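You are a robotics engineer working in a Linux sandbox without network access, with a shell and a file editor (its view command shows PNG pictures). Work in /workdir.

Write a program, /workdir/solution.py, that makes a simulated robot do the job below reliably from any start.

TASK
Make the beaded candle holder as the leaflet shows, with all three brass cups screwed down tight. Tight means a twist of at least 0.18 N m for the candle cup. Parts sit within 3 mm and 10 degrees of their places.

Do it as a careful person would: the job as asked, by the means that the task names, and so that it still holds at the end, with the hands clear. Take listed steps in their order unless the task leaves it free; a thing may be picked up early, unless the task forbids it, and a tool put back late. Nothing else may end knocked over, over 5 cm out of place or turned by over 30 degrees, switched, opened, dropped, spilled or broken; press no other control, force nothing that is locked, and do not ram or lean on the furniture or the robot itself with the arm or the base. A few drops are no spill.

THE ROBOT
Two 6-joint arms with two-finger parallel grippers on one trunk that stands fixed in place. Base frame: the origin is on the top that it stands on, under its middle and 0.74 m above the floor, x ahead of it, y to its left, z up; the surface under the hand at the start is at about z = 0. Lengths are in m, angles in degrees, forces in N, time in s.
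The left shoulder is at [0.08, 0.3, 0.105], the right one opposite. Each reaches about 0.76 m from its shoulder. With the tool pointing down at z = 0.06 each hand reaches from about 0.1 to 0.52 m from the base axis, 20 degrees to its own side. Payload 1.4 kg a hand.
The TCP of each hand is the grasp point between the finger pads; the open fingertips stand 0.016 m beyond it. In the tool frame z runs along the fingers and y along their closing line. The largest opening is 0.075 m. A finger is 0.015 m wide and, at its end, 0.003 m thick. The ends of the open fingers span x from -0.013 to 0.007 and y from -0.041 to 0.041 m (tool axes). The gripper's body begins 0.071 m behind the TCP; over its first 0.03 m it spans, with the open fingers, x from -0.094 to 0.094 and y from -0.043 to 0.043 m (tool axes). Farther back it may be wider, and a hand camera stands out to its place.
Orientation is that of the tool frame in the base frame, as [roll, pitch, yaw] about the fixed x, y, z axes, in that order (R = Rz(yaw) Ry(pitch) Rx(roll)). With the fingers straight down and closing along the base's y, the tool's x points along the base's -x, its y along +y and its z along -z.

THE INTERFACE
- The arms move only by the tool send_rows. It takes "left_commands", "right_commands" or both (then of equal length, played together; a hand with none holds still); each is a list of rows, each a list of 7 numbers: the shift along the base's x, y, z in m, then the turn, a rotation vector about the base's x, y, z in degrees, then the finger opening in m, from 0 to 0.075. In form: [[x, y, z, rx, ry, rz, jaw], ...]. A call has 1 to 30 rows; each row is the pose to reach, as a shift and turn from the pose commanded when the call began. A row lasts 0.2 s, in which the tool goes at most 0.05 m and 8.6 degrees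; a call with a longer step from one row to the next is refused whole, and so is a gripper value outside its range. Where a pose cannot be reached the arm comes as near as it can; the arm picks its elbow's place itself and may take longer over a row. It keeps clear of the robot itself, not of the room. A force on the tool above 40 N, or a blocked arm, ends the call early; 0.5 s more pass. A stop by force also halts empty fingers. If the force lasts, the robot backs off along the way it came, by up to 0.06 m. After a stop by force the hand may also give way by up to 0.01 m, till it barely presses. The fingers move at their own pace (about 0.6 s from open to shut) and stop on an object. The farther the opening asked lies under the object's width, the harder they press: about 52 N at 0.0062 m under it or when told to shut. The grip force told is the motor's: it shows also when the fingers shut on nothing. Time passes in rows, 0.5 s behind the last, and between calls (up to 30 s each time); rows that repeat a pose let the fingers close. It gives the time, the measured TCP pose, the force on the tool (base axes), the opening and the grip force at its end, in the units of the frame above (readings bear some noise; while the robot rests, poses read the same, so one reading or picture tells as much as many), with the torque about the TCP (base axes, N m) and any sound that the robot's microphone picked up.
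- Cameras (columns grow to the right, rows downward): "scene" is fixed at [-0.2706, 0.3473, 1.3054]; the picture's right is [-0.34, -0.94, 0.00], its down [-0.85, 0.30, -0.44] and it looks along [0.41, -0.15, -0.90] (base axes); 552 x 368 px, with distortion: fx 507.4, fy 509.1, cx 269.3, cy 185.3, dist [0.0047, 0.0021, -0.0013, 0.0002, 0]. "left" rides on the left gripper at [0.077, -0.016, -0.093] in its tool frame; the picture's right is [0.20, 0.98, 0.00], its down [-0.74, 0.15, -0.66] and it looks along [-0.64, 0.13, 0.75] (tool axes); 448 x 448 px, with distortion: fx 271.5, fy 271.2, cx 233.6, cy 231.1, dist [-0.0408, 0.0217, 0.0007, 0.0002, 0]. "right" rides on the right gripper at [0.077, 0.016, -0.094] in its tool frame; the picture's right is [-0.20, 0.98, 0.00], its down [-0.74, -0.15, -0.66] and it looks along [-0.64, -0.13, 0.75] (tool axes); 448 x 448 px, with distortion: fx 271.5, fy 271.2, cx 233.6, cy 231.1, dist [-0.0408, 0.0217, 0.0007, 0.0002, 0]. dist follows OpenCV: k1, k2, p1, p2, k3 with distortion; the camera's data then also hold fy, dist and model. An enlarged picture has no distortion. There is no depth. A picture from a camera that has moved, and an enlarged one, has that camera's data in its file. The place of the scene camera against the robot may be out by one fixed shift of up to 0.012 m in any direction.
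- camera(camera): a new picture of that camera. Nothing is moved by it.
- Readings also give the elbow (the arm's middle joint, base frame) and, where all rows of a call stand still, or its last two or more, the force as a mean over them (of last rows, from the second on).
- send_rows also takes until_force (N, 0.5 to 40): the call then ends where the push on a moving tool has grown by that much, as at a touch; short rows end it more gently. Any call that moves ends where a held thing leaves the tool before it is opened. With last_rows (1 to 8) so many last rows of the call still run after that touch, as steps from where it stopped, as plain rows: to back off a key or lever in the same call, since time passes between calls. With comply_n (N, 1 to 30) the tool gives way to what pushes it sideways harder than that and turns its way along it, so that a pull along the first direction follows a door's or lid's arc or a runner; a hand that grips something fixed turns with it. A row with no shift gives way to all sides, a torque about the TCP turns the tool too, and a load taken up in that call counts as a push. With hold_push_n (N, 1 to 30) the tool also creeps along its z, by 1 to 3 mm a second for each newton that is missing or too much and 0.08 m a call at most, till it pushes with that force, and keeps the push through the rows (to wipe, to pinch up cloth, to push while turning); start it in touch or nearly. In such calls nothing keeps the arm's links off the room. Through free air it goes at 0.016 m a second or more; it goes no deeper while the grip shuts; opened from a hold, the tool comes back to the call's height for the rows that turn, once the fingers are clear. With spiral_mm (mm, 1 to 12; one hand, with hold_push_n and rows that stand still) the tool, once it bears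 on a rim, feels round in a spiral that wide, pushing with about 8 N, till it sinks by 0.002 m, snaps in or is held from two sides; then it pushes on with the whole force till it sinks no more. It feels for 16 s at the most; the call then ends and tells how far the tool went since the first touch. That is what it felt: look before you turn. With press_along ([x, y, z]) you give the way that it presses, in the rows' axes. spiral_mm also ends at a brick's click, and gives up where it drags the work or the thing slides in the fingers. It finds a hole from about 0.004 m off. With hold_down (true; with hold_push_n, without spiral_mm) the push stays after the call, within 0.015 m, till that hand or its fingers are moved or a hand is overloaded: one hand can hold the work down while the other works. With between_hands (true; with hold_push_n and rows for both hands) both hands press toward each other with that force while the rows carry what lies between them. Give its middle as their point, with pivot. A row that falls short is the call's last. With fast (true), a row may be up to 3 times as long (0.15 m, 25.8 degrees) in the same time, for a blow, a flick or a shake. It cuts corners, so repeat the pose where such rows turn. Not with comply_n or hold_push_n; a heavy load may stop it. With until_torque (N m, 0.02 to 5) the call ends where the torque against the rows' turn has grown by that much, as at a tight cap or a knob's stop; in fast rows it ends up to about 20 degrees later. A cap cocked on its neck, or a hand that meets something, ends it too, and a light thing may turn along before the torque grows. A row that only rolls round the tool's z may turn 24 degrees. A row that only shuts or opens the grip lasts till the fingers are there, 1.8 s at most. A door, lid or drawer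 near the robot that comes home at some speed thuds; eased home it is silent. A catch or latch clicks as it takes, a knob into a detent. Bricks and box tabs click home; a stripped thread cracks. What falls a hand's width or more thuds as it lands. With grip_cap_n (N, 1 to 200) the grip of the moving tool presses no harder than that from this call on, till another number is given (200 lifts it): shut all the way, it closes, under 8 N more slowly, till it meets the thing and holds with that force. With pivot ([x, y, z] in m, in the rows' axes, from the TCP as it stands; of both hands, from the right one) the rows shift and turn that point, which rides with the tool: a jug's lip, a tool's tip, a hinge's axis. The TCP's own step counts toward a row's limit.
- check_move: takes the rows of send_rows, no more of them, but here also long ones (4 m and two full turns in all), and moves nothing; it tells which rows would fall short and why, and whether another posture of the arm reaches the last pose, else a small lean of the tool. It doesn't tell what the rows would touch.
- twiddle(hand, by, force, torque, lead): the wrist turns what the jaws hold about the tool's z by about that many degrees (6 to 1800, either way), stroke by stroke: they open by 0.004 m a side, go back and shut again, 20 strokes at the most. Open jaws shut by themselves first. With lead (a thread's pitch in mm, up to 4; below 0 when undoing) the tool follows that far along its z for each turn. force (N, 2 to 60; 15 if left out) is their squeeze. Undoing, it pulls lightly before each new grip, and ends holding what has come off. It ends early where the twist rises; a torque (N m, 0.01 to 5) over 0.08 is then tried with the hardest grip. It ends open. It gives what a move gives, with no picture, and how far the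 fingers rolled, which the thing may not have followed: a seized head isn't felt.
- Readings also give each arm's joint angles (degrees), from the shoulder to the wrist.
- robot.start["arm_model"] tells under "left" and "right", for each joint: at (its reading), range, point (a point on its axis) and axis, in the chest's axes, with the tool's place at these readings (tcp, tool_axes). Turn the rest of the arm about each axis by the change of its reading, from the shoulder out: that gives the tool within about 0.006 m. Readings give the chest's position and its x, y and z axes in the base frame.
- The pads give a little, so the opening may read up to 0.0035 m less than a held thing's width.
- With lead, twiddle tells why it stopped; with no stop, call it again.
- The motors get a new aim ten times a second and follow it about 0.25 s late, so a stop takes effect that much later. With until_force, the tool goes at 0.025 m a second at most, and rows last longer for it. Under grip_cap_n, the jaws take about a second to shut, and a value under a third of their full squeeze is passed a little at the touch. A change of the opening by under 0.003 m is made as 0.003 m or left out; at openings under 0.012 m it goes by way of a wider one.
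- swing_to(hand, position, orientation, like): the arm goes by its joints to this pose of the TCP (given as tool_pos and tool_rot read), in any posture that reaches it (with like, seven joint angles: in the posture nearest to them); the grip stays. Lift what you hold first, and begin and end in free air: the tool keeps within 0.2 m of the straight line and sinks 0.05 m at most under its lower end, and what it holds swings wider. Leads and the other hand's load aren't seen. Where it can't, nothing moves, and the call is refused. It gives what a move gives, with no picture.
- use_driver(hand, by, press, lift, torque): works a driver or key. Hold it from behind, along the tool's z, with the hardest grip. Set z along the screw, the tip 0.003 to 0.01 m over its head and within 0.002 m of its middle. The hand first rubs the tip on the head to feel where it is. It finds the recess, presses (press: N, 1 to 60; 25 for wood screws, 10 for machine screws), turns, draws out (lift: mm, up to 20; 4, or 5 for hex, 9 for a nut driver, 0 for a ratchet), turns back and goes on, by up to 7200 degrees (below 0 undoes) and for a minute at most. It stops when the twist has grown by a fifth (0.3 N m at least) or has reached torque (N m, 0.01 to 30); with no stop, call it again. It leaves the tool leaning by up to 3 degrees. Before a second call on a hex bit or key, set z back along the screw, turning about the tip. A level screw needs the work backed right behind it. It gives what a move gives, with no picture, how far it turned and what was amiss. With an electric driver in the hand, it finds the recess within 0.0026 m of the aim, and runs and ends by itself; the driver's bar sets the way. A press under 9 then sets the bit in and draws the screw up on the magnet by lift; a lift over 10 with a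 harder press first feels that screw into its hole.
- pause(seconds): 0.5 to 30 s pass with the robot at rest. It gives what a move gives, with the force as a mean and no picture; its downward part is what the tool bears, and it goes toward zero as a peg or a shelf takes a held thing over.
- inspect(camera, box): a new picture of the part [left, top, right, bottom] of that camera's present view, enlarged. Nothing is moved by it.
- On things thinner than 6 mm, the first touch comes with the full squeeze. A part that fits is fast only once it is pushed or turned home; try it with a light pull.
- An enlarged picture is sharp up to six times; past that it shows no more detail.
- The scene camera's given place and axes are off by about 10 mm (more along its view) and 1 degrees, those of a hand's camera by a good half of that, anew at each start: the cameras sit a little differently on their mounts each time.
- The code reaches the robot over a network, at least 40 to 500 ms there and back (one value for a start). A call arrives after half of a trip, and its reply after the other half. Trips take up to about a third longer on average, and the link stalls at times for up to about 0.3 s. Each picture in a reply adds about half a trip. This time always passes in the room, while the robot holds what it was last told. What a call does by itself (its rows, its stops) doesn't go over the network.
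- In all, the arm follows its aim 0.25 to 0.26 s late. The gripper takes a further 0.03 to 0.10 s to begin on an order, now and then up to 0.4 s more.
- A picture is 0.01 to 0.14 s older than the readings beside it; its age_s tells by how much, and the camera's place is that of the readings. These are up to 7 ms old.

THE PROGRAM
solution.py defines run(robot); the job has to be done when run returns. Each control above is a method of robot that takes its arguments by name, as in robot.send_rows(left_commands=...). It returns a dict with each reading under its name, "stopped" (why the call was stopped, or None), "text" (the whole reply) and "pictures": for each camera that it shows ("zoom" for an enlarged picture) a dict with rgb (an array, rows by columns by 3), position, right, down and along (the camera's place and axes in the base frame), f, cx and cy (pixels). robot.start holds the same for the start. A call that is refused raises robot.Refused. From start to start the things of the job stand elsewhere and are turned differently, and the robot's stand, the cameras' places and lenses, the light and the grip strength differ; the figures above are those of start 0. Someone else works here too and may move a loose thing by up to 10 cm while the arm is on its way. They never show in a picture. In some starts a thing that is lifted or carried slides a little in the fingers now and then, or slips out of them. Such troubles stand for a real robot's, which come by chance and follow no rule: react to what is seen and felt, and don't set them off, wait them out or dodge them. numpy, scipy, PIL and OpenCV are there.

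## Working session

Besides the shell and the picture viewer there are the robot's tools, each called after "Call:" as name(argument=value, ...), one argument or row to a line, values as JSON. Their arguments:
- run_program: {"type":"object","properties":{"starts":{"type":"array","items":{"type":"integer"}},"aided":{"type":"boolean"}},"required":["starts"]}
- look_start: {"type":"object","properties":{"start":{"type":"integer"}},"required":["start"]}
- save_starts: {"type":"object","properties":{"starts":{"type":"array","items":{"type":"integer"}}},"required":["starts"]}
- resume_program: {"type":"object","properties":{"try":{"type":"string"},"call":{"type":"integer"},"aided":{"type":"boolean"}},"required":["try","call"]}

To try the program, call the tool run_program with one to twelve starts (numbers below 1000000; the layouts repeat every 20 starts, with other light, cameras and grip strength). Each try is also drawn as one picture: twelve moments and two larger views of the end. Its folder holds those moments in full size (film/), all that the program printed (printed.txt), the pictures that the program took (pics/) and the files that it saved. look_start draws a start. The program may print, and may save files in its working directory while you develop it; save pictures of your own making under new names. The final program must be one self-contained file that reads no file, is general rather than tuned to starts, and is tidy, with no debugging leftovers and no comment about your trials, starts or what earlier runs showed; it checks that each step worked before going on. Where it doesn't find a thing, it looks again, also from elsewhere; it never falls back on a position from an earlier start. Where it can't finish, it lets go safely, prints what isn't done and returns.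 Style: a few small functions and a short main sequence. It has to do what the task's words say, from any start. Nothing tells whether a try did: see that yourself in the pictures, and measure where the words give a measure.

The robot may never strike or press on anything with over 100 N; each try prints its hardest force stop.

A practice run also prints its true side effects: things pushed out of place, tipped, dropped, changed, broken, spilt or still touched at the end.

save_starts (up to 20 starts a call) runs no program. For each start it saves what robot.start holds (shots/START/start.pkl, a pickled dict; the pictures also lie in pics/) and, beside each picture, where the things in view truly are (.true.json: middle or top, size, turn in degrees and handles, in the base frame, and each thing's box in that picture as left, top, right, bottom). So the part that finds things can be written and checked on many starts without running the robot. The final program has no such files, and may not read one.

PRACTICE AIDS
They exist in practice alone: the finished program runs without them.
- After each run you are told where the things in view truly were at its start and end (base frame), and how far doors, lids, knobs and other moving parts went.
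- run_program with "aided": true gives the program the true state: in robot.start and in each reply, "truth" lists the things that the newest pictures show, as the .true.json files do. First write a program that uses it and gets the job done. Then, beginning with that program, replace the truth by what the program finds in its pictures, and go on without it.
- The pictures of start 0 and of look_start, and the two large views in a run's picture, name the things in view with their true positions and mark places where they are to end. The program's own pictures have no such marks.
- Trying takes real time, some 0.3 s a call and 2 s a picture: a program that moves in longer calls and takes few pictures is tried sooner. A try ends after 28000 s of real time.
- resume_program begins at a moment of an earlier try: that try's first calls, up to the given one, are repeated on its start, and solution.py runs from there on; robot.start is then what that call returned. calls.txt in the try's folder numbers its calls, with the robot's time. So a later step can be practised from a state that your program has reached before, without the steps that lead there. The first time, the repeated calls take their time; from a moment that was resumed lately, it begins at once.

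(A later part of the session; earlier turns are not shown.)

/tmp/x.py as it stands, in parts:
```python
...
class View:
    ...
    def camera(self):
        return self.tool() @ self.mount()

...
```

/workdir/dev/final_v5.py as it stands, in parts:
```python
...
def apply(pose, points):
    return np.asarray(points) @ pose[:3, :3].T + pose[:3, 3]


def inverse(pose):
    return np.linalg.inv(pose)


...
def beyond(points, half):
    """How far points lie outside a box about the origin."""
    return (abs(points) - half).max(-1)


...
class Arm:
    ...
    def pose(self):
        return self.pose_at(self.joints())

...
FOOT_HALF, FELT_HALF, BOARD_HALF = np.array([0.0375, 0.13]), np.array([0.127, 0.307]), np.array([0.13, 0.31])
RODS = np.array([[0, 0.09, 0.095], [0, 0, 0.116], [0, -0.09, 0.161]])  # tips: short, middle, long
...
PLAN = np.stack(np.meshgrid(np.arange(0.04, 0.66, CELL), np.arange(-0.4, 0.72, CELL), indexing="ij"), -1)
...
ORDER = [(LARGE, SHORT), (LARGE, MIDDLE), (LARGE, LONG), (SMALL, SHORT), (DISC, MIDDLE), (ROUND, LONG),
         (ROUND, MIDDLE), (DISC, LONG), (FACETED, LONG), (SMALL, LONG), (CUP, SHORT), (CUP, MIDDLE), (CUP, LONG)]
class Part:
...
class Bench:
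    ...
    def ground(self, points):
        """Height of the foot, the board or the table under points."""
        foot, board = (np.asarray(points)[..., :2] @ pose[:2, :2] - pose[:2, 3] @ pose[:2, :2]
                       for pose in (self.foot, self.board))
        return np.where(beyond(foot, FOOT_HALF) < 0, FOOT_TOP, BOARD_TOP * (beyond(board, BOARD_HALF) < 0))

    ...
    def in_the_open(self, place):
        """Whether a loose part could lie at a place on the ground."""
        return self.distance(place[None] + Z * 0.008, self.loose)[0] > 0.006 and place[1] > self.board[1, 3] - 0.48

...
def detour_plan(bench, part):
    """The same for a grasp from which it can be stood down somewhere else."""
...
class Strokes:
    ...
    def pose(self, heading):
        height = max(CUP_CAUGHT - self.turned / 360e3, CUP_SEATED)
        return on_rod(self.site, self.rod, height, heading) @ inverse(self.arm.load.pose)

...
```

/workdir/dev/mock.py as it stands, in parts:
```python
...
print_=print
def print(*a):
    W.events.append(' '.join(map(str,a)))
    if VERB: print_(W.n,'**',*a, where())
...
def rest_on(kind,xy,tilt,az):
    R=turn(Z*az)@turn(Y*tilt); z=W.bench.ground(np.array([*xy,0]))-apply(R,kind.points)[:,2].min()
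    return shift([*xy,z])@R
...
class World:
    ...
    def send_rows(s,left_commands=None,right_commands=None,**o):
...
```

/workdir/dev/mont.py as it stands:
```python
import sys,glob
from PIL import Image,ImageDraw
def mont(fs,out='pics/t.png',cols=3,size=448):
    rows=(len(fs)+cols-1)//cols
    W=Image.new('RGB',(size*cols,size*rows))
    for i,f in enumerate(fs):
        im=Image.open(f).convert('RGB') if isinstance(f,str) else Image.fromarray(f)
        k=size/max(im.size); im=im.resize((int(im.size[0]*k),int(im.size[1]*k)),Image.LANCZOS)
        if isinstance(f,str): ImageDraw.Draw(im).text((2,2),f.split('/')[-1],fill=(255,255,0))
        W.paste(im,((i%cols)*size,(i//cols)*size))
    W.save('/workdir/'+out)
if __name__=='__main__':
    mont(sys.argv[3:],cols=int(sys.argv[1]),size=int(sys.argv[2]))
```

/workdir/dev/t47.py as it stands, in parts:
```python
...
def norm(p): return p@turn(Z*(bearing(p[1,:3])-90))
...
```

Call:
run_program(
  starts=[200,201,202,203,206,207,208,210,214,215,217,219],
)

```text
start 200: the program ran to its end; ended at 1784 s after 859 calls; force stops 0; side effects: none; picture: runs/046_start200/film.png
truly, at the start (base frame, m): large bead middle [0.399, -0.076, 0.029], turned 160.0 degrees; disc bead middle [0.381, 0.068, 0.02], turned -86.0 degrees; round bead middle [0.232, 0.053, 0.025], turned -120.0 degrees; large bead middle [0.114, -0.025, 0.017], turned 179.0 degrees; round bead middle [0.153, 0.03, 0.013], turned -104.0 degrees; disc bead middle [0.267, 0.385, 0.02], turned 167.0 degrees; faceted bead middle [0.197, 0.408, 0.024], turned 139.0 degrees; small bead middle [0.199, -0.166, 0.011], turned -147.0 degrees; candle cup middle [0.157, 0.198, 0.019], turned 54.0 degrees; candle cup middle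 [0.395, 0.36, 0.03], turned -18.0 degrees; candle cup middle [0.139, -0.104, 0.018], turned -100.0 degrees; slate foot middle [0.305, 0.185, 0.086], turned -90.0 degrees; candle holder leaflet middle [0.565, 0.222, 0.133], turned -93.0 degrees; candle board middle [0.305, 0.185, 0.006], turned -90.0 degrees; care kit leaflet middle [0.414, -0.515, 0.133], turned -90.0 degrees
truly, at the end (base frame, m): large bead middle [0.305, 0.184, 0.048], turned -166.0 degrees; small bead middle [0.305, 0.095, 0.141], turned 8.0 degrees; large bead middle [0.306, 0.274, 0.048], turned -150.0 degrees; disc bead middle [0.305, 0.095, 0.099], turned -130.0 degrees; round bead middle [0.305, 0.095, 0.078], turned -90.0 degrees; large bead middle [0.305, 0.094, 0.048], turned 90.0 degrees; round bead middle [0.305, 0.185, 0.094], turned -100.0 degrees; disc bead middle [0.305, 0.185, 0.073], turned 128.0 degrees; faceted bead middle [0.305, 0.095, 0.119], turned 30.0 degrees; small bead middle [0.305, 0.275, 0.075], turned -61.0 degrees; candle cup middle [0.305, 0.094, 0.17], turned -61.0 degrees; candle cup middle [0.306, 0.274, 0.104], turned -88.0 degrees; candle cup middle [0.306, 0.184, 0.125], turned -67.0 degrees; care kit leaflet middle [0.414, -0.515, 0.133], turned -90.0 degrees; slate foot middle [0.306, 0.184, 0.086], turned -90.0 degrees; candle board middle [0.306, 0.185, 0.006], turned -90.0 degrees
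Trouble: the arm was stopped on its way: stopped in row 11 (left hand): the held thing left the tool; the commanded pose is now the measured one

start 201: the program ran to its end; ended at 1516 s after 764 calls; force stops 0; side effects: none; picture: runs/046_start201/film.png
truly, at the start (base frame, m): large bead middle [0.464, -0.117, 0.029], turned 96.0 degrees; small bead middle [0.298, 0.412, 0.023], turned -131.0 degrees; large bead middle [0.334, 0.325, 0.029], turned 81.0 degrees; disc bead middle [0.201, -0.06, 0.008], turned -71.0 degrees; round bead middle [0.209, 0.301, 0.013], turned -44.0 degrees; large bead middle [0.525, -0.112, 0.017], turned 2.0 degrees; round bead middle [0.18, -0.17, 0.013], turned 54.0 degrees; disc bead middle [0.434, 0.409, 0.02], turned 71.0 degrees; small bead middle [0.349, -0.162, 0.023], turned -117.0 degrees; candle cup middle [0.462, 0.325, 0.03], turned 100.0 degrees; candle cup middle [0.442, -0.011, 0.03], turned -155.0 degrees; candle cup middle [0.23, 0.052, 0.03], turned -38.0 degrees; slate foot middle [0.355, 0.135, 0.086], turned -90.0 degrees; candle board middle [0.355, 0.135, 0.006], turned -90.0 degrees; candle holder leaflet middle [0.617, 0.144, 0.133], turned -93.0 degrees; polish bottle middle [0.245, -0.51, 0.041], turned -90.0 degrees
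truly, at the end (base frame, m): large bead middle [0.355, 0.134, 0.048], turned 128.0 degrees; small bead middle [0.356, 0.223, 0.075], turned -174.0 degrees; large bead middle [0.356, 0.223, 0.048], turned 58.0 degrees; disc bead middle [0.354, 0.044, 0.099], turned -60.0 degrees; round bead middle [0.355, 0.134, 0.094], turned -45.0 degrees; large bead middle [0.356, 0.044, 0.048], turned 14.0 degrees; round bead middle [0.354, 0.044, 0.078], turned 84.0 degrees; disc bead middle [0.355, 0.133, 0.073], turned 19.0 degrees; faceted bead middle [0.355, 0.044, 0.119], turned -134.0 degrees; small bead middle [0.355, 0.044, 0.141], turned -97.0 degrees; candle cup middle [0.356, 0.224, 0.104], turned 62.0 degrees; candle cup middle [0.355, 0.044, 0.17], turned 176.0 degrees; candle cup middle [0.355, 0.134, 0.125], turned -29.0 degrees; polish bottle middle [0.245, -0.51, 0.041], turned -90.0 degrees; oil vial middle [0.145, -0.545, 0.034], turned -90.0 degrees; care kit leaflet middle [0.464, -0.565, 0.133], turned -90.0 degrees

start 202: the program ran to its end; ended at 1904 s after 852 calls; force stops 0; side effects: none; picture: runs/046_start202/film.png
truly, at the start (base frame, m): large bead middle [0.479, -0.146, 0.029], turned 124.0 degrees; small bead middle [0.193, 0.332, 0.011], turned -54.0 degrees; large bead middle [0.435, 0.379, 0.029], turned 66.0 degrees; disc bead middle [0.215, -0.158, 0.014], turned -22.0 degrees; large bead middle [0.429, 0.015, 0.029], turned -99.0 degrees; round bead middle [0.208, 0.007, 0.013], turned 17.0 degrees; disc bead middle [0.169, 0.232, 0.008], turned -23.0 degrees; faceted bead middle [0.32, 0.492, 0.014], turned -117.0 degrees; small bead middle [0.301, -0.207, 0.011], turned 39.0 degrees; candle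 cup middle [0.242, -0.067, 0.03], turned -53.0 degrees; candle cup middle [0.208, 0.157, 0.018], turned 151.0 degrees; candle cup middle [0.403, -0.138, 0.03], turned -99.0 degrees; slate foot middle [0.355, 0.135, 0.086], turned -90.0 degrees; candle board middle [0.355, 0.135, 0.006], turned -90.0 degrees; candle holder leaflet middle [0.617, 0.137, 0.133], turned -93.0 degrees; care kit leaflet middle [0.464, -0.565, 0.133], turned -90.0 degrees
truly, at the end (base frame, m): large bead middle [0.354, 0.134, 0.048], turned 164.0 degrees; small bead middle [0.355, 0.225, 0.075], turned -119.0 degrees; large bead middle [0.355, 0.225, 0.048], turned 36.0 degrees; disc bead middle [0.354, 0.135, 0.073], turned 121.0 degrees; round bead middle [0.354, 0.135, 0.094], turned 79.0 degrees; large bead middle [0.355, 0.045, 0.048], turned -129.0 degrees; round bead middle [0.354, 0.044, 0.078], turned -3.0 degrees; disc bead middle [0.354, 0.045, 0.099], turned -161.0 degrees; faceted bead middle [0.354, 0.045, 0.119], turned -166.0 degrees; small bead middle [0.354, 0.045, 0.141], turned 66.0 degrees; candle cup middle [0.355, 0.045, 0.17], turned -68.0 degrees; candle cup middle [0.355, 0.225, 0.104], turned 146.0 degrees; candle cup middle [0.355, 0.135, 0.125], turned -104.0 degrees; polish bottle middle [0.245, -0.51, 0.041], turned -90.0 degrees; care kit leaflet middle [0.464, -0.565, 0.133], turned -90.0 degrees; slate foot middle [0.355, 0.135, 0.086], turned -90.0 degrees
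Trouble: the arm was stopped on its way: stopped in row 5 (left hand): the held thing left the tool; the commanded pose is now the measured one

start 203: the program ran to its end; ended at 1085 s after 678 calls; force stops 0; side effects: none; picture: runs/046_start203/film.png
truly, at the start (base frame, m): large bead middle [0.426, -0.048, 0.029], turned -41.0 degrees; small bead middle [0.204, 0.262, 0.011], turned -14.0 degrees; large bead middle [0.436, 0.362, 0.029], turned 100.0 degrees; disc bead middle [0.245, 0.042, 0.02], turned -95.0 degrees; large bead middle [0.462, -0.118, 0.029], turned -77.0 degrees; round bead middle [0.137, -0.135, 0.013], turned 41.0 degrees; faceted bead middle [0.275, 0.16, 0.024], turned -139.0 degrees; small bead middle [0.263, 0.1, 0.023], turned -17.0 degrees; candle cup middle [0.206, 0.133, 0.018], turned 90.0 degrees; candle cup middle [0.189, -0.084, 0.018], turned 166.0 degrees; candle cup middle [0.463, 0.231, 0.03], turned -7.0 degrees; slate foot middle [0.355, 0.135, 0.086], turned -90.0 degrees; candle board middle [0.355, 0.135, 0.006], turned -90.0 degrees; candle holder leaflet middle [0.614, 0.125, 0.133], turned -90.0 degrees; polish bottle middle [0.245, -0.51, 0.041], turned -90.0 degrees; care kit leaflet middle [0.464, -0.565, 0.133], turned -90.0 degrees
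truly, at the end (base frame, m): large bead middle [0.355, 0.134, 0.049], turned -15.0 degrees; small bead middle [0.204, 0.262, 0.011], turned -14.0 degrees; large bead middle [0.355, 0.225, 0.049], turned 76.0 degrees; disc bead middle [0.245, 0.042, 0.02], turned -95.0 degrees; round bead middle [0.294, 0.425, 0.025], turned 91.0 degrees; large bead middle [0.463, -0.342, 0.017], turned -18.0 degrees; round bead middle [0.137, -0.135, 0.013], turned 41.0 degrees; disc bead middle [0.24, 0.428, 0.02], turned -34.0 degrees; faceted bead middle [0.275, 0.16, 0.024], turned -139.0 degrees; small bead middle [0.263, 0.1, 0.023], turned -17.0 degrees; candle cup middle [0.206, 0.133, 0.018], turned 90.0 degrees; candle cup middle [0.189, -0.084, 0.018], turned 166.0 degrees; candle cup middle [0.463, 0.231, 0.03], turned -7.0 degrees; polish bottle middle [0.245, -0.51, 0.041], turned -90.0 degrees; oil vial middle [0.145, -0.545, 0.034], turned -90.0 degrees; care kit leaflet middle [0.464, -0.565, 0.133], turned -90.0 degrees
Trouble: the large bead is not in the fingers
Trouble: no large bead is to be seen
Trouble: no large bead is to be seen
Trouble: no large bead is to be seen
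Trouble: no large bead is to be seen
Trouble: no large bead is to be seen
Trouble: no large bead is to be seen
Trouble: no large bead is to be seen
Trouble: no large bead is to be seen
Trouble: no large bead is to be seen
Not done: the large bead on the long rod
Not done: the small bead on the short rod
Not done: the disc bead on the middle rod
Not done: the round bead on the long rod
Not done: the round bead on the middle rod
Not done: the disc bead on the long rod
Not done: the faceted bead on the long rod
Not done: the small bead on the long rod
Not done: the candle cup on the short rod
Not done: the candle cup on the middle rod
Not done: the candle cup on the long rod

start 206: the program ran to its end; ended at 1495 s after 783 calls; force stops 0; side effects: none; picture: runs/046_start206/film.png
truly, at the start (base frame, m): large bead middle [0.231, -0.008, 0.029], turned 60.0 degrees; small bead middle [0.154, 0.565, 0.011], turned -131.0 degrees; large bead middle [0.333, 0.44, 0.029], turned 177.0 degrees; disc bead middle [0.316, -0.122, 0.008], turned -58.0 degrees; round bead middle [0.139, 0.138, 0.013], turned -8.0 degrees; large bead middle [0.504, -0.167, 0.017], turned -5.0 degrees; round bead middle [0.194, 0.101, 0.025], turned 68.0 degrees; disc bead middle [0.335, 0.577, 0.008], turned -179.0 degrees; faceted bead middle [0.15, 0.419, 0.012], turned -134.0 degrees; small bead middle [0.234, 0.17, 0.023], turned -112.0 degrees; candle cup middle [0.394, 0.35, 0.03], turned -146.0 degrees; candle cup middle [0.306, 0.026, 0.03], turned -152.0 degrees; candle cup middle [0.396, 0.064, 0.03], turned 24.0 degrees; slate foot middle [0.305, 0.235, 0.086], turned -90.0 degrees; candle board middle [0.305, 0.235, 0.006], turned -90.0 degrees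; polish bottle middle [0.195, -0.41, 0.041], turned -90.0 degrees
truly, at the end (base frame, m): large bead middle [0.304, 0.235, 0.048], turned 108.0 degrees; large bead middle [0.305, 0.325, 0.048], turned 157.0 degrees; disc bead middle [0.305, 0.236, 0.073], turned -16.0 degrees; round bead middle [0.304, 0.235, 0.094], turned 12.0 degrees; large bead middle [0.305, 0.145, 0.048], turned 58.0 degrees; round bead middle [0.304, 0.146, 0.078], turned 85.0 degrees; disc bead middle [0.304, 0.146, 0.099], turned 105.0 degrees; faceted bead middle [0.305, 0.146, 0.119], turned -168.0 degrees; small bead middle [0.305, 0.146, 0.141], turned -141.0 degrees; candle cup middle [0.305, 0.325, 0.104], turned -133.0 degrees; candle cup middle [0.305, 0.235, 0.125], turned -138.0 degrees; candle cup middle [0.305, 0.145, 0.17], turned -17.0 degrees; polish bottle middle [0.195, -0.41, 0.041], turned -90.0 degrees; care kit leaflet middle [0.414, -0.465, 0.133], turned -90.0 degrees; slate foot middle [0.305, 0.235, 0.086], turned -90.0 degrees; candle board middle [0.305, 0.235, 0.006], turned -90.0 degrees
Trouble: the small bead is not where it was

start 207: the program ran to its end; ended at 1733 s after 905 calls; force stops 0; side effects: none; picture: runs/046_start207/film.png
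truly, at the start (base frame, m): large bead middle [0.312, -0.078, 0.029], turned 108.0 degrees; small bead middle [0.147, 0.387, 0.011], turned -116.0 degrees; large bead middle [0.207, 0.496, 0.017], turned 168.0 degrees; disc bead middle [0.166, -0.032, 0.015], turned -90.0 degrees; round bead middle [0.194, 0.049, 0.025], turned -39.0 degrees; large bead middle [0.16, -0.196, 0.017], turned 103.0 degrees; round bead middle [0.377, -0.19, 0.013], turned 135.0 degrees; disc bead middle [0.185, 0.122, 0.02], turned 51.0 degrees; faceted bead middle [0.156, 0.233, 0.012], turned 13.0 degrees; small bead middle [0.394, -0.033, 0.023], turned -11.0 degrees; candle cup middle [0.126, 0.029, 0.018], turned -127.0 degrees; candle cup middle [0.226, -0.065, 0.03], turned 9.0 degrees; slate foot middle [0.305, 0.135, 0.086], turned -90.0 degrees; candle board middle [0.305, 0.135, 0.006], turned -90.0 degrees; candle holder leaflet middle [0.572, 0.076, 0.133], turned -93.0 degrees; care kit leaflet middle [0.414, -0.565, 0.133], turned -90.0 degrees
truly, at the end (base frame, m): large bead middle [0.304, 0.133, 0.048], turned 129.0 degrees; small bead middle [0.303, 0.045, 0.141], turned 118.0 degrees; large bead middle [0.304, 0.225, 0.048], turned 101.0 degrees; disc bead middle [0.304, 0.044, 0.099], turned 159.0 degrees; round bead middle [0.304, 0.044, 0.078], turned -41.0 degrees; large bead middle [0.304, 0.045, 0.048], turned 125.0 degrees; round bead middle [0.303, 0.135, 0.094], turned 131.0 degrees; disc bead middle [0.303, 0.134, 0.073], turned 33.0 degrees; faceted bead middle [0.303, 0.045, 0.119], turned -32.0 degrees; candle cup middle [0.305, 0.224, 0.104], turned 6.0 degrees; candle cup middle [0.304, 0.044, 0.17], turned -135.0 degrees; candle cup middle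 [0.304, 0.134, 0.125], turned 16.0 degrees; polish bottle middle [0.195, -0.51, 0.041], turned -90.0 degrees; care kit leaflet middle [0.414, -0.565, 0.133], turned -90.0 degrees; slate foot middle [0.304, 0.134, 0.086], turned -90.0 degrees; candle board middle [0.305, 0.135, 0.006], turned -90.0 degrees
Trouble: the large bead is not where it was
Trouble: a pose is out of reach

start 208: the program ran to its end; ended at 1717 s after 842 calls; force stops 0; side effects: none; picture: runs/046_start208/film.png
truly, at the start (base frame, m): large bead middle [0.478, -0.088, 0.017], turned -72.0 degrees; small bead middle [0.423, 0.367, 0.023], turned 82.0 degrees; large bead middle [0.317, 0.527, 0.017], turned 140.0 degrees; disc bead middle [0.274, -0.121, 0.02], turned -87.0 degrees; round bead middle [0.232, 0.464, 0.025], turned -83.0 degrees; large bead middle [0.436, -0.155, 0.017], turned -47.0 degrees; round bead middle [0.267, 0.02, 0.025], turned 85.0 degrees; disc bead middle [0.165, 0.533, 0.008], turned -76.0 degrees; faceted bead middle [0.24, 0.532, 0.012], turned 118.0 degrees; small bead middle [0.308, -0.169, 0.011], turned -65.0 degrees; candle cup middle [0.159, 0.271, 0.021], turned -79.0 degrees; candle cup middle [0.118, 0.44, 0.018], turned -107.0 degrees; candle cup middle [0.221, 0.14, 0.03], turned 71.0 degrees; slate foot middle [0.305, 0.185, 0.086], turned -90.0 degrees; candle holder leaflet middle [0.572, 0.251, 0.133], turned -88.0 degrees; candle board middle [0.305, 0.185, 0.006], turned -90.0 degrees
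truly, at the end (base frame, m): large bead middle [0.304, 0.184, 0.048], turned -62.0 degrees; large bead middle [0.306, 0.273, 0.048], turned 97.0 degrees; disc bead middle [0.304, 0.184, 0.073], turned -54.0 degrees; round bead middle [0.304, 0.184, 0.094], turned -168.0 degrees; large bead middle [0.304, 0.094, 0.048], turned -38.0 degrees; round bead middle [0.305, 0.094, 0.078], turned 83.0 degrees; disc bead middle [0.305, 0.094, 0.099], turned 176.0 degrees; faceted bead middle [0.305, 0.094, 0.119], turned 23.0 degrees; small bead middle [0.305, 0.094, 0.141], turned -41.0 degrees; candle cup middle [0.304, 0.094, 0.17], turned -55.0 degrees; candle cup middle [0.305, 0.274, 0.104], turned 123.0 degrees; candle cup middle [0.304, 0.184, 0.125], turned 54.0 degrees; polish bottle middle [0.195, -0.46, 0.041], turned -90.0 degrees; care kit leaflet middle [0.414, -0.515, 0.133], turned -90.0 degrees; oil vial middle [0.095, -0.495, 0.034], turned -90.0 degrees; slate foot middle [0.304, 0.184, 0.086], turned -90.0 degrees

start 210: the program ran to its end; ended at 1589 s after 787 calls; force stops 0; side effects: none; picture: runs/046_start210/film.png
truly, at the start (base frame, m): large bead middle [0.418, -0.28, 0.017], turned 104.0 degrees; small bead middle [0.515, 0.375, 0.012], turned 102.0 degrees; large bead middle [0.403, 0.346, 0.029], turned -179.0 degrees; disc bead middle [0.165, -0.112, 0.008], turned -63.0 degrees; round bead middle [0.184, 0.332, 0.013], turned 75.0 degrees; large bead middle [0.3, -0.212, 0.017], turned -68.0 degrees; round bead middle [0.461, -0.147, 0.025], turned -173.0 degrees; disc bead middle [0.403, 0.412, 0.02], turned -105.0 degrees; faceted bead middle [0.351, 0.435, 0.024], turned -178.0 degrees; small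 bead middle [0.23, -0.219, 0.011], turned -127.0 degrees; candle cup middle [0.188, 0.244, 0.018], turned -5.0 degrees; candle cup middle [0.335, 0.317, 0.03], turned 47.0 degrees; candle cup middle [0.304, -0.115, 0.03], turned 71.0 degrees; slate foot middle [0.355, 0.135, 0.086], turned -90.0 degrees; candle board middle [0.355, 0.135, 0.006], turned -90.0 degrees; candle holder leaflet middle [0.603, 0.098, 0.133], turned -91.0 degrees
truly, at the end (base frame, m): large bead middle [0.355, 0.044, 0.048], turned -155.0 degrees; large bead middle [0.355, 0.225, 0.048], turned 128.0 degrees; disc bead middle [0.354, 0.045, 0.099], turned -29.0 degrees; round bead middle [0.355, 0.135, 0.094], turned -6.0 degrees; large bead middle [0.355, 0.135, 0.048], turned -23.0 degrees; round bead middle [0.355, 0.044, 0.078], turned -150.0 degrees; disc bead middle [0.355, 0.135, 0.073], turned -136.0 degrees; faceted bead middle [0.355, 0.045, 0.119], turned 115.0 degrees; small bead middle [0.354, 0.044, 0.141], turned -83.0 degrees; candle cup middle [0.355, 0.045, 0.17], turned 16.0 degrees; candle cup middle [0.355, 0.225, 0.104], turned 9.0 degrees; candle cup middle [0.355, 0.135, 0.125], turned 82.0 degrees; polish bottle middle [0.245, -0.51, 0.041], turned -90.0 degrees; oil vial middle [0.145, -0.545, 0.034], turned -90.0 degrees; care kit leaflet middle [0.464, -0.565, 0.133], turned -90.0 degrees

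start 214: the program ran to its end; ended at 1648 s after 800 calls; force stops 0; side effects: none; picture: runs/046_start214/film.png
truly, at the start (base frame, m): large bead middle [0.165, 0.028, 0.017], turned -19.0 degrees; small bead middle [0.187, 0.424, 0.011], turned 161.0 degrees; large bead middle [0.17, 0.34, 0.017], turned -161.0 degrees; disc bead middle [0.272, 0.004, 0.02], turned 113.0 degrees; round bead middle [0.303, 0.479, 0.013], turned -144.0 degrees; large bead middle [0.311, -0.202, 0.017], turned 163.0 degrees; round bead middle [0.453, -0.108, 0.025], turned 12.0 degrees; disc bead middle [0.422, 0.427, 0.02], turned -121.0 degrees; faceted bead middle [0.402, 0.362, 0.024], turned 12.0 degrees; small bead middle [0.438, -0.056, 0.023], turned 116.0 degrees; candle cup middle [0.468, 0.361, 0.03], turned -89.0 degrees; candle cup middle [0.191, -0.083, 0.018], turned -70.0 degrees; candle cup middle [0.215, -0.158, 0.019], turned 87.0 degrees; slate foot middle [0.355, 0.135, 0.086], turned -90.0 degrees; candle board middle [0.355, 0.135, 0.006], turned -90.0 degrees; candle holder leaflet middle [0.622, 0.168, 0.133], turned -89.0 degrees
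truly, at the end (base frame, m): large bead middle [0.355, 0.224, 0.048], turned 36.0 degrees; large bead middle [0.356, 0.044, 0.048], turned 104.0 degrees; disc bead middle [0.356, 0.133, 0.073], turned 121.0 degrees; round bead middle [0.355, 0.134, 0.094], turned 159.0 degrees; large bead middle [0.355, 0.133, 0.048], turned 172.0 degrees; round bead middle [0.355, 0.043, 0.078], turned 27.0 degrees; disc bead middle [0.354, 0.044, 0.099], turned 175.0 degrees; faceted bead middle [0.354, 0.044, 0.119], turned -41.0 degrees; small bead middle [0.355, 0.043, 0.141], turned 132.0 degrees; candle cup middle [0.355, 0.224, 0.104], turned -133.0 degrees; candle cup middle [0.355, 0.134, 0.125], turned -56.0 degrees; candle cup middle [0.355, 0.044, 0.17], turned 87.0 degrees; polish bottle middle [0.245, -0.51, 0.041], turned -90.0 degrees; oil vial middle [0.145, -0.545, 0.034], turned -90.0 degrees; care kit leaflet middle [0.464, -0.565, 0.133], turned -90.0 degrees; slate foot middle [0.355, 0.134, 0.086], turned -90.0 degrees

start 215: the program ran to its end; ended at 1741 s after 796 calls; force stops 0; side effects: none; picture: runs/046_start215/film.png
truly, at the start (base frame, m): large bead middle [0.142, -0.191, 0.017], turned -6.0 degrees; small bead middle [0.161, 0.136, 0.011], turned 105.0 degrees; large bead middle [0.288, 0.285, 0.029], turned -156.0 degrees; disc bead middle [0.156, 0.003, 0.008], turned 52.0 degrees; large bead middle [0.232, -0.251, 0.017], turned 94.0 degrees; round bead middle [0.209, -0.121, 0.025], turned 159.0 degrees; disc bead middle [0.211, 0.068, 0.02], turned 30.0 degrees; faceted bead middle [0.378, 0.186, 0.024], turned 12.0 degrees; small bead middle [0.372, -0.084, 0.023], turned -102.0 degrees; candle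 cup middle [0.148, 0.288, 0.018], turned -118.0 degrees; candle cup middle [0.228, -0.019, 0.03], turned -180.0 degrees; candle cup middle [0.37, -0.241, 0.018], turned -8.0 degrees; slate foot middle [0.305, 0.085, 0.086], turned -90.0 degrees; candle board middle [0.305, 0.085, 0.006], turned -90.0 degrees; candle holder leaflet middle [0.562, 0.042, 0.133], turned -92.0 degrees; care kit leaflet middle [0.414, -0.615, 0.133], turned -90.0 degrees
truly, at the end (base frame, m): large bead middle [0.304, -0.006, 0.048], turned -7.0 degrees; large bead middle [0.305, 0.174, 0.048], turned 177.0 degrees; disc bead middle [0.304, -0.006, 0.099], turned -57.0 degrees; round bead middle [0.304, 0.084, 0.094], turned 159.0 degrees; large bead middle [0.305, 0.084, 0.048], turned 84.0 degrees; round bead middle [0.304, -0.006, 0.078], turned 178.0 degrees; disc bead middle [0.304, 0.084, 0.073], turned 23.0 degrees; faceted bead middle [0.304, -0.005, 0.119], turned -62.0 degrees; small bead middle [0.304, -0.006, 0.141], turned -95.0 degrees; candle cup middle [0.305, -0.006, 0.17], turned -125.0 degrees; candle cup middle [0.306, 0.174, 0.104], turned 118.0 degrees; candle cup middle [0.305, 0.084, 0.125], turned 19.0 degrees; care kit leaflet middle [0.414, -0.615, 0.133], turned -90.0 degrees; slate foot middle [0.305, 0.084, 0.086], turned -90.0 degrees

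start 217: the program ran to its end; ended at 1615 s after 755 calls; force stops 0; side effects: none; picture: runs/046_start217/film.png
truly, at the start (base frame, m): small bead middle [0.393, 0.42, 0.023], turned 42.0 degrees; large bead middle [0.363, 0.324, 0.029], turned -144.0 degrees; disc bead middle [0.436, -0.222, 0.008], turned 129.0 degrees; round bead middle [0.185, 0.214, 0.014], turned 90.0 degrees; large bead middle [0.168, -0.088, 0.017], turned -14.0 degrees; round bead middle [0.463, -0.009, 0.025], turned -133.0 degrees; disc bead middle [0.361, 0.49, 0.008], turned 48.0 degrees; faceted bead middle [0.26, 0.474, 0.012], turned -47.0 degrees; small bead middle [0.259, 0.242, 0.023], turned 134.0 degrees; candle cup middle [0.187, 0.381, 0.018], turned -8.0 degrees; candle cup middle [0.192, -0.003, 0.018], turned -51.0 degrees; candle cup middle [0.236, 0.094, 0.03], turned -143.0 degrees; slate foot middle [0.355, 0.135, 0.086], turned -90.0 degrees; candle board middle [0.355, 0.135, 0.006], turned -90.0 degrees; candle holder leaflet middle [0.626, 0.148, 0.133], turned -90.0 degrees; polish bottle middle [0.245, -0.51, 0.041], turned -90.0 degrees
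truly, at the end (base frame, m): large bead middle [0.354, 0.044, 0.048], turned 51.0 degrees; small bead middle [0.355, 0.225, 0.075], turned 7.0 degrees; large bead middle [0.354, 0.224, 0.048], turned -165.0 degrees; disc bead middle [0.354, 0.044, 0.099], turned 157.0 degrees; round bead middle [0.354, 0.135, 0.094], turned 105.0 degrees; large bead middle [0.354, 0.134, 0.048], turned -18.0 degrees; round bead middle [0.355, 0.044, 0.078], turned -133.0 degrees; disc bead middle [0.355, 0.134, 0.073], turned 3.0 degrees; faceted bead middle [0.354, 0.045, 0.119], turned -127.0 degrees; small bead middle [0.354, 0.044, 0.141], turned 102.0 degrees; candle cup middle [0.355, 0.044, 0.17], turned -134.0 degrees; candle cup middle [0.355, 0.134, 0.125], turned -58.0 degrees; candle cup middle [0.355, 0.224, 0.104], turned -128.0 degrees; polish bottle middle [0.245, -0.51, 0.041], turned -90.0 degrees; care kit leaflet middle [0.464, -0.565, 0.133], turned -90.0 degrees

start 219: the program ran to its end; ended at 1395 s after 736 calls; force stops 0; side effects: none; picture: runs/046_start219/film.png
truly, at the start (base frame, m): large bead middle [0.336, -0.238, 0.017], turned -99.0 degrees; small bead middle [0.299, 0.522, 0.011], turned -126.0 degrees; large bead middle [0.476, 0.431, 0.029], turned -13.0 degrees; disc bead middle [0.274, 0.06, 0.02], turned 113.0 degrees; round bead middle [0.184, 0.415, 0.013], turned -46.0 degrees; large bead middle [0.191, -0.127, 0.017], turned -62.0 degrees; round bead middle [0.419, -0.168, 0.013], turned -19.0 degrees; faceted bead middle [0.419, 0.453, 0.024], turned 39.0 degrees; small bead middle [0.247, 0.226, 0.023], turned -87.0 degrees; candle cup middle [0.211, 0.304, 0.018], turned -67.0 degrees;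 candle cup middle [0.452, 0.09, 0.03], turned -102.0 degrees; slate foot middle [0.355, 0.185, 0.086], turned -90.0 degrees; candle board middle [0.355, 0.185, 0.006], turned -90.0 degrees; candle holder leaflet middle [0.61, 0.17, 0.133], turned -91.0 degrees; polish bottle middle [0.245, -0.46, 0.041], turned -90.0 degrees; care kit leaflet middle [0.464, -0.515, 0.133], turned -90.0 degrees
truly, at the end (base frame, m): large bead middle [0.355, 0.095, 0.048], turned -57.0 degrees; small bead middle [0.355, 0.275, 0.075], turned 174.0 degrees; large bead middle [0.355, 0.275, 0.048], turned -37.0 degrees; disc bead middle [0.356, 0.184, 0.073], turned 105.0 degrees; round bead middle [0.355, 0.184, 0.094], turned -148.0 degrees; large bead middle [0.355, 0.184, 0.048], turned -14.0 degrees; round bead middle [0.355, 0.095, 0.078], turned 17.0 degrees; disc bead middle [0.356, 0.094, 0.099], turned 7.0 degrees; faceted bead middle [0.355, 0.094, 0.119], turned -23.0 degrees; small bead middle [0.355, 0.094, 0.141], turned -122.0 degrees; candle cup middle [0.355, 0.095, 0.17], turned -51.0 degrees; candle cup middle [0.355, 0.275, 0.104], turned 106.0 degrees; candle cup middle [0.355, 0.185, 0.125], turned -162.0 degrees; polish bottle middle [0.245, -0.46, 0.041], turned -90.0 degrees; care kit leaflet middle [0.464, -0.515, 0.133], turned -90.0 degrees; slate foot middle [0.355, 0.185, 0.086], turned -90.0 degrees
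```

```bash
cd /workdir; cat > dev/seq.py <<'E'
import re,sys
for d in sys.argv[1:]:
    L=open(f'/workdir/runs/{d}/calls.txt').read().split('\n')
    seq=''.join({'send_rows':'.','camera':'C','inspect':'z'}.get(next((w for w in re.findall(r'\w+',l) if w in('send_rows','camera','inspect')),''),'?') for l in L)
    print(d)
    for i in range(0,min(len(seq),400),100): print(i,seq[i:i+100])
E
python dev/seq.py 046_start203 046_start207; ls runs/046_start203/pics | grep png | sort -n | sed -n 50,100p | tr '\n' ' '; ls runs/046_start203/film
```

```text
046_start203
0 .....C.C.C.C.C.C.C.C.C.z.z.z.C.C.C.C..C.C.C.C.C.C.z.z.z.C.C.C.C.C.C...z.......z.Cz...Cz..z.....Cz...
100 z.......z..Cz...Cz.....z......Cz..z............C.C.C.C.C.C.C.C.C.C.C.C...C.C.C.C.C.C.C.C.C...Cz.Cz.C
200 z.....C.C.C.C.C.C.C.C.C.C.C.C...C.C.C.C.C.C.C.C.C...Cz.Cz.Cz.....C.C.C.C.C.C.C.C.C.C.C.C...C.C.C.C.C
300 .C.C.C.C...Cz.Cz.Cz.....C.C.C.C.C.C.C.C.C.C.C.C...C.C.C.C.C.C.C.C.C...Cz.Cz.Cz.....C.C.C.C.C.C.C.C.C
046_start207
0 .....C.C.C.C.C.C.C.C.C.z.z.z.C.C.C.C..C.C.C.C.C.C.z.z.z.C.C.C.C.C.C...z.....z.Cz...Cz...z.....Cz...z
100 .....z..Cz...Cz......z.....Cz...z.....C.C.C.C.C.C.C.C.C.C.C.C...C.C.C.C.C.C.C.C.C...Cz.Cz.Cz....z...
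200 ..z.Cz..Cz.z.....Cz....z......z.Cz..Cz...z.....Cz....z.........z.Cz...Cz....z.....Cz..z.....z.Cz...C
300 z......z.....Cz..z......z.Cz...Cz.............C.C.C.C.C.C.C.C.C.C.C.C...C.C.C.C.C.C.C.C.C...Cz.Cz.Cz
149_zoom.png 157_right.png 158_zoom.png 162_zoom.png 176_left.png 179_left.png 181_left.png 183_left.png 185_left.png 187_left.png 189_left.png 192_left.png 194_left.png 196_left.png 198_left.png 200_left.png 205_right.png 207_right.png 209_right.png 211_right.png 214_right.png 216_right.png 218_right.png 220_right.png 222_right.png 227_left.png 228_zoom.png 230_left.png 231_zoom.png 233_left.png 235_zoom.png 241_left.png 243_left.png 245_left.png 248_left.png 250_left.png 252_left.png 254_left.png 256_left.png 258_left.png 260_left.png 263_left.png 265_left.png 269_right.png 271_right.png 273_right.png 275_right.png 278_right.png 280_right.png 282_right.png 284_right.png 00_0s.png
01_36s.png
02_76s.png
03_135s.png
04_189s.png
05_264s.png
06_367s.png
07_510s.png
08_697s.png
09_820s.png
10_964s.png
11_1085s.png
```

View /workdir/runs/046_start203/film.png

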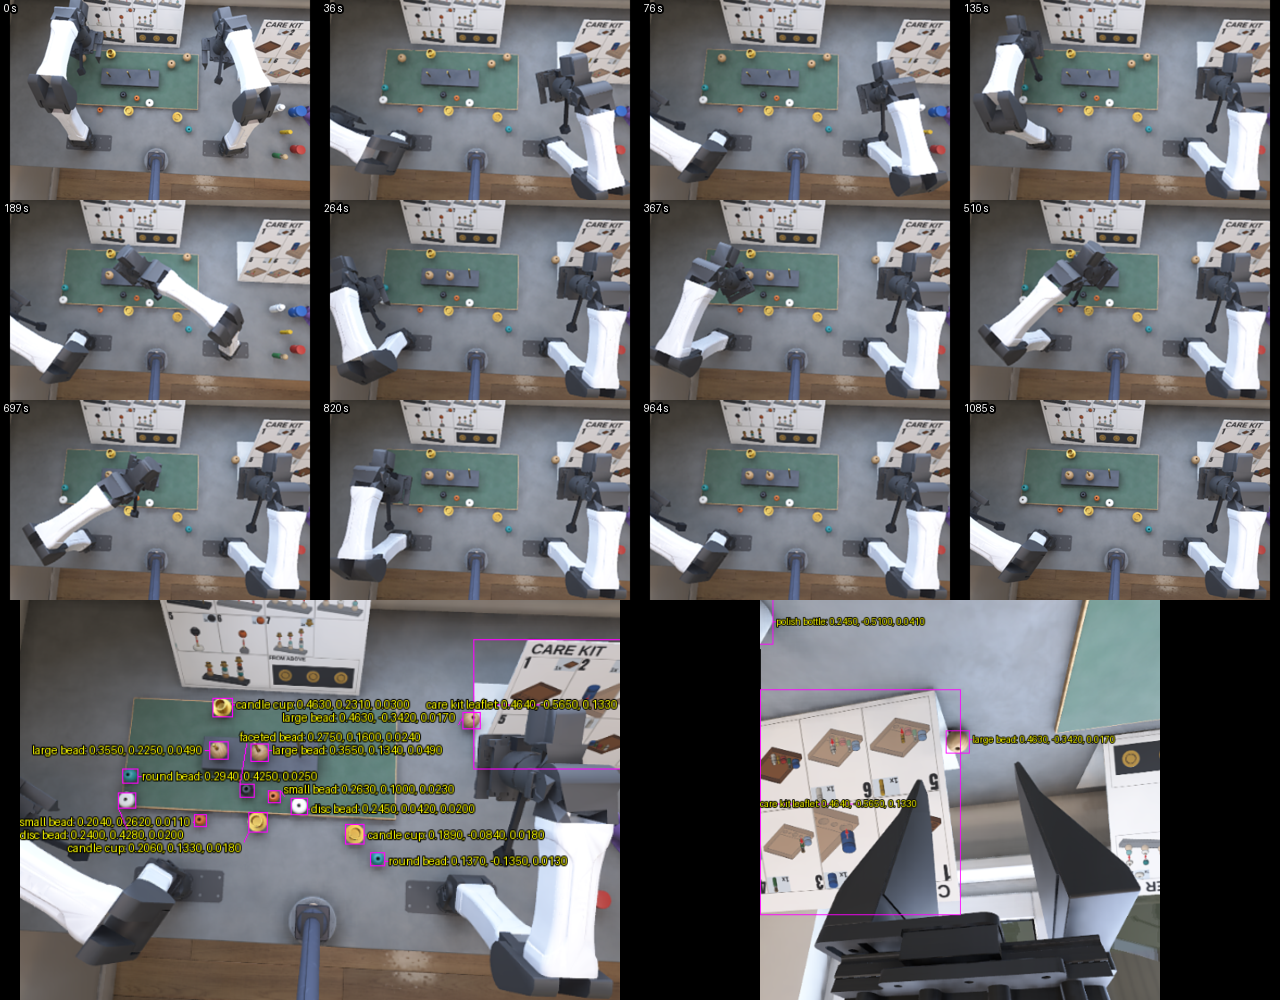

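```bash
cd /workdir; sed -n 133,150p runs/046_start203/calls.txt | tr '\n' ';'; echo; sed -n 326,348p runs/046_start207/calls.txt | tr '\n' ';'; cd runs/046_start203/pics; python /workdir/dev/mont.py 4 400 162_zoom.png 205_right.png 207_right.png 216_right.png
```

```text
133 220.4 s send_rows;134 225.3 s send_rows;135 225.5 s inspect;136 227.7 s send_rows;137 228.8 s send_rows;138 230.6 s send_rows;139 231.9 s send_rows;140 234.0 s send_rows;141 236.8 s send_rows;142 237.8 s send_rows;143 239.9 s send_rows;144 241.8 s send_rows;145 245.3 s send_rows;146 246.6 s send_rows;147 248.4 s send_rows;148 248.6 s camera;149 250.8 s send_rows;150 250.9 s camera;
326 528.9 s send_rows;327 529.0 s camera;328 529.3 s inspect;329 531.9 s send_rows;330 533.0 s send_rows;331 534.0 s send_rows;332 534.2 s camera;333 534.7 s inspect;334 536.2 s send_rows;335 538.2 s send_rows;336 542.8 s send_rows;337 544.8 s send_rows;338 545.9 s send_rows;339 546.9 s send_rows;340 548.8 s send_rows;341 550.2 s send_rows;342 551.9 s send_rows;343 554.0 s send_rows;344 557.5 s send_rows;345 558.7 s send_rows;346 560.6 s send_rows;347 560.7 s camera;348 563.0 s send_rows;
```

View /workdir/pics/t.png

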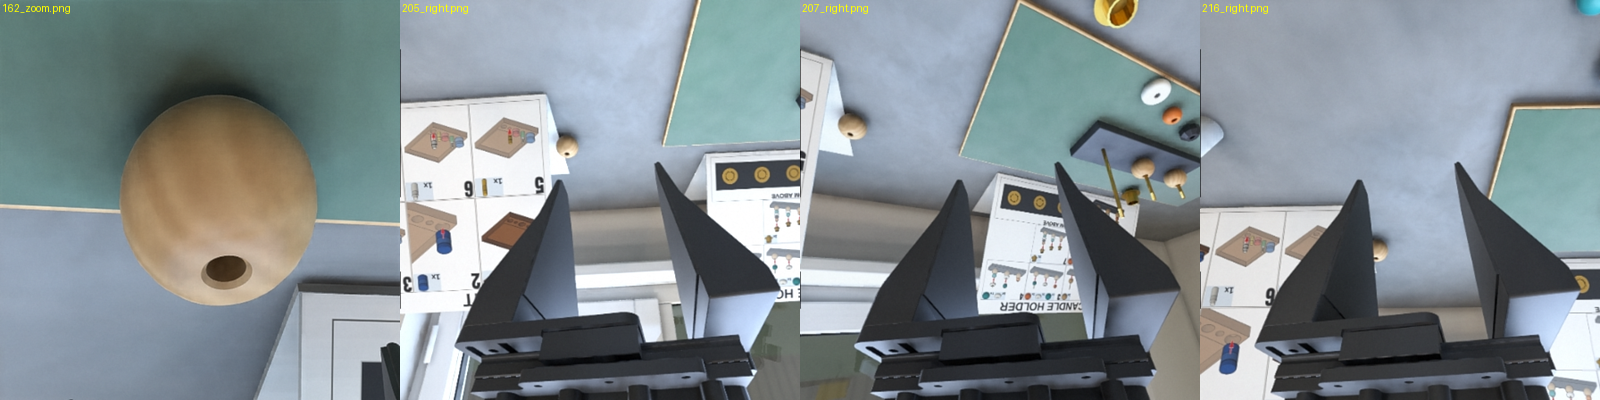

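```bash
cd /workdir; cat > solution.py <<'E'
def show(tag, r):
    print(tag, r['time_s'], r['right_tool_pos'], r['right_tool_rot'], r['right_opening'], r['right_grasp_force'], r['right_wrist_force'], r['stopped'], [l for l in r['text'].split('\n') if 'sound' in l or 'hear' in l])
def run(robot):
    show('start', robot.start)
    robot.inspect(camera='right', box=[130, 90, 330, 290])
    r = robot.send_rows(right_commands=[[0, 0, z / 100, 0, 0, 0, 0] for z in (1, 2, 3, 4, 5, 5)]); show('lift', r)
    for i in range(3):
        robot.camera(camera='scene'); robot.pause(seconds=.5)
E
```

```text
(no output)
```

Call:
resume_program(
  try="046_start203",
  call=140,
)

```text
start 203: the program ran to its end; ended at 242 s after 8 calls; force stops 0; side effects: none; picture: runs/047_start203/film.png
truly, at the start (base frame, m): large bead middle [0.426, -0.048, 0.029], turned -41.0 degrees; small bead middle [0.204, 0.262, 0.011], turned -14.0 degrees; large bead middle [0.436, 0.362, 0.029], turned 100.0 degrees; disc bead middle [0.245, 0.042, 0.02], turned -95.0 degrees; large bead middle [0.462, -0.118, 0.029], turned -77.0 degrees; round bead middle [0.137, -0.135, 0.013], turned 41.0 degrees; faceted bead middle [0.275, 0.16, 0.024], turned -139.0 degrees; small bead middle [0.263, 0.1, 0.023], turned -17.0 degrees; candle cup middle [0.206, 0.133, 0.018], turned 90.0 degrees; candle cup middle [0.189, -0.084, 0.018], turned 166.0 degrees; candle cup middle [0.463, 0.231, 0.03], turned -7.0 degrees; slate foot middle [0.355, 0.135, 0.086], turned -90.0 degrees; candle board middle [0.355, 0.135, 0.006], turned -90.0 degrees; candle holder leaflet middle [0.614, 0.125, 0.133], turned -90.0 degrees; polish bottle middle [0.245, -0.51, 0.041],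 turned -90.0 degrees; care kit leaflet middle [0.464, -0.565, 0.133], turned -90.0 degrees
truly, at the end (base frame, m): large bead middle [0.355, 0.134, 0.049], turned -15.0 degrees; small bead middle [0.204, 0.262, 0.011], turned -14.0 degrees; large bead middle [0.355, 0.225, 0.049], turned 76.0 degrees; disc bead middle [0.245, 0.042, 0.02], turned -95.0 degrees; round bead middle [0.294, 0.425, 0.025], turned 91.0 degrees; large bead middle [0.463, -0.122, 0.029], turned -77.0 degrees; round bead middle [0.137, -0.135, 0.013], turned 41.0 degrees; disc bead middle [0.24, 0.428, 0.02], turned -34.0 degrees; faceted bead middle [0.275, 0.16, 0.024], turned -139.0 degrees; small bead middle [0.263, 0.1, 0.023], turned -17.0 degrees; candle cup middle [0.206, 0.133, 0.018], turned 90.0 degrees; candle cup middle [0.189, -0.084, 0.018], turned 166.0 degrees; candle cup middle [0.463, 0.231, 0.03], turned -7.0 degrees; slate foot middle [0.355, 0.135, 0.086], turned -90.0 degrees; candle board middle [0.355, 0.135, 0.006], turned -90.0 degrees; candle holder leaflet middle [0.614, 0.125, 0.133], turned -90.0 degrees
start 234.0 [0.4591, -0.1192, 0.0353] [177.1, 24.9, -155.9] 0.0354 29.9 [0.4, 1.1, 0.5] None []
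lift 237.4 [0.4576, -0.1191, 0.0806] [177.1, 24.0, -155.7] 0.0 18.5 [-0.2, -0.2, -0.2] stopped in row 6 (right hand): the held thing left the tool; the commanded pose is now the measured one []
```

```bash
cd /workdir; cp dev/final_v5.py solution.py; cd dev; cat > t59.py <<'E'
"""rolled beads: python t59.py FIRST LAST -> cases in /tmp/roll_*.pkl"""
import sys; A=sys.argv[1:]; sys.argv=['x']
exec(open('/workdir/dev/mock.py').read().split("if __name__")[0])
def obstacle(b,p,r,on_board):
    bx,by=b.board[:2,3]; l=apply(inverse(b.leaflet),p); f=apply(inverse(b.foot),p)
    def box(v,h): return np.linalg.norm(np.maximum(abs(np.array(v))-h,0))
    D=dict(leaflet=box([l[0]-.096,l[1]],[.096,.21])+.003,care=box([p[0]-bx-.109,p[1]-by+.7],[.096,.21])+.005,foot=box(f[:2],FOOT_HALF),
        base=box(abs(p[:2])-[.06,.3],[.04,.1]),pole=np.hypot(*p[:2])-.045,part=min([np.hypot(*(q.pose[:2,3]-p[:2]))-q.kind.radius for q in b.loose]+[1]),
        board=1 if on_board else box(f[:2],BOARD_HALF))
    k=min(D,key=D.get); return k if D[k]<r else None
def case(seed):
    w=World(seed,0); b=w.bench; rng=w.rng; b.tried=[]; n=rng.integers(10)
    for k,r in ORDER[:n]:
        b.stacks[r].append(k); b.loose.remove(next(p for p in b.loose if p.kind is k))
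    kind,rod=ORDER[n]; part=next(p for p in b.loose if p.kind is kind); b.loose.remove(part)
    for i in range(99):
        p=part.pose[:3,3]+(apply(b.foot,RODS[rod])-part.pose[:3,3])*rng.choice([0,rng.random()])
        on=b.ground(p)>0
        if not obstacle(b,p,kind.radius,on): break
    a=rng.uniform(0,7); d=np.array([np.cos(a),np.sin(a),0]); hit=None; off=False
    for s in range(int(rng.exponential(.12)/.002)):
        if on and b.ground(p+d*.002)==0: on=False; p=p+d*kind.radius*1.1
        f=apply(inverse(b.foot),p); off=off or beyond(f[:2],BOARD_HALF)>kind.radius
        hit=obstacle(b,p+d*.002,kind.radius,on or not off)
        if hit: break
        p=p+d*.002
    if not on and not off:
        while beyond(apply(inverse(b.foot),p)[:2],BOARD_HALF)<kind.radius and hit is None: p=p+d*.002; hit=obstacle(b,p,kind.radius,True)
    part=Part(kind,rest_on(kind,p[:2],rng.choice([0,0,rng.uniform(50,130)]) if kind is not DISC else 0,rng.uniform(0,360))); b.loose.append(part)
    return b,part,rod,hit
if A:
  for seed in range(int(A[0]),int(A[1])):
    b,part,rod,hit=case(seed); p=part.pose[:3,3]
    inplan=(PLAN[0,0]<p[:2]).all() and (p[:2]<PLAN[-1,-1]).all()
    seen=inplan and b.in_the_open(np.array([*p[:2],b.ground(p)]))
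    g=detour_plan(b,part)
    print_(seed,hit,'ok' if seen and g else ('' if seen else 'unseen')+('' if g else 'nograsp'),part.kind.name.split()[0],p[:2].round(3),b.foot[:2,3].round(2),flush=True)
E
cat > rsum.py <<'E'
import sys,collections
L=[l.split() for f in sys.argv[1:] for l in open(f)]
C=collections.Counter((l[1],l[2]) for l in L)
print(len(L),'ok',sum(l[2]=='ok' for l in L))
for h in sorted({l[1] for l in L}): print(h,{k[1]:v for k,v in C.items() if k[0]==h})
E
(timeout 560 python t59.py 0 300 > /tmp/r1.txt &); timeout 560 python t59.py 300 600 > /tmp/r2.txt; sleep 15; python rsum.py /tmp/r1.txt /tmp/r2.txt
```

```text
600 ok 549
None {'ok': 338, 'unseen': 16, 'unseennograsp': 1, 'nograsp': 4}
base {'nograsp': 8, 'ok': 1, 'unseennograsp': 1}
board {'nograsp': 3, 'ok': 69}
foot {'ok': 79, 'nograsp': 2}
leaflet {'nograsp': 6, 'ok': 23, 'unseen': 1, 'unseennograsp': 2}
part {'ok': 39, 'nograsp': 6}
pole {'nograsp': 1}
```

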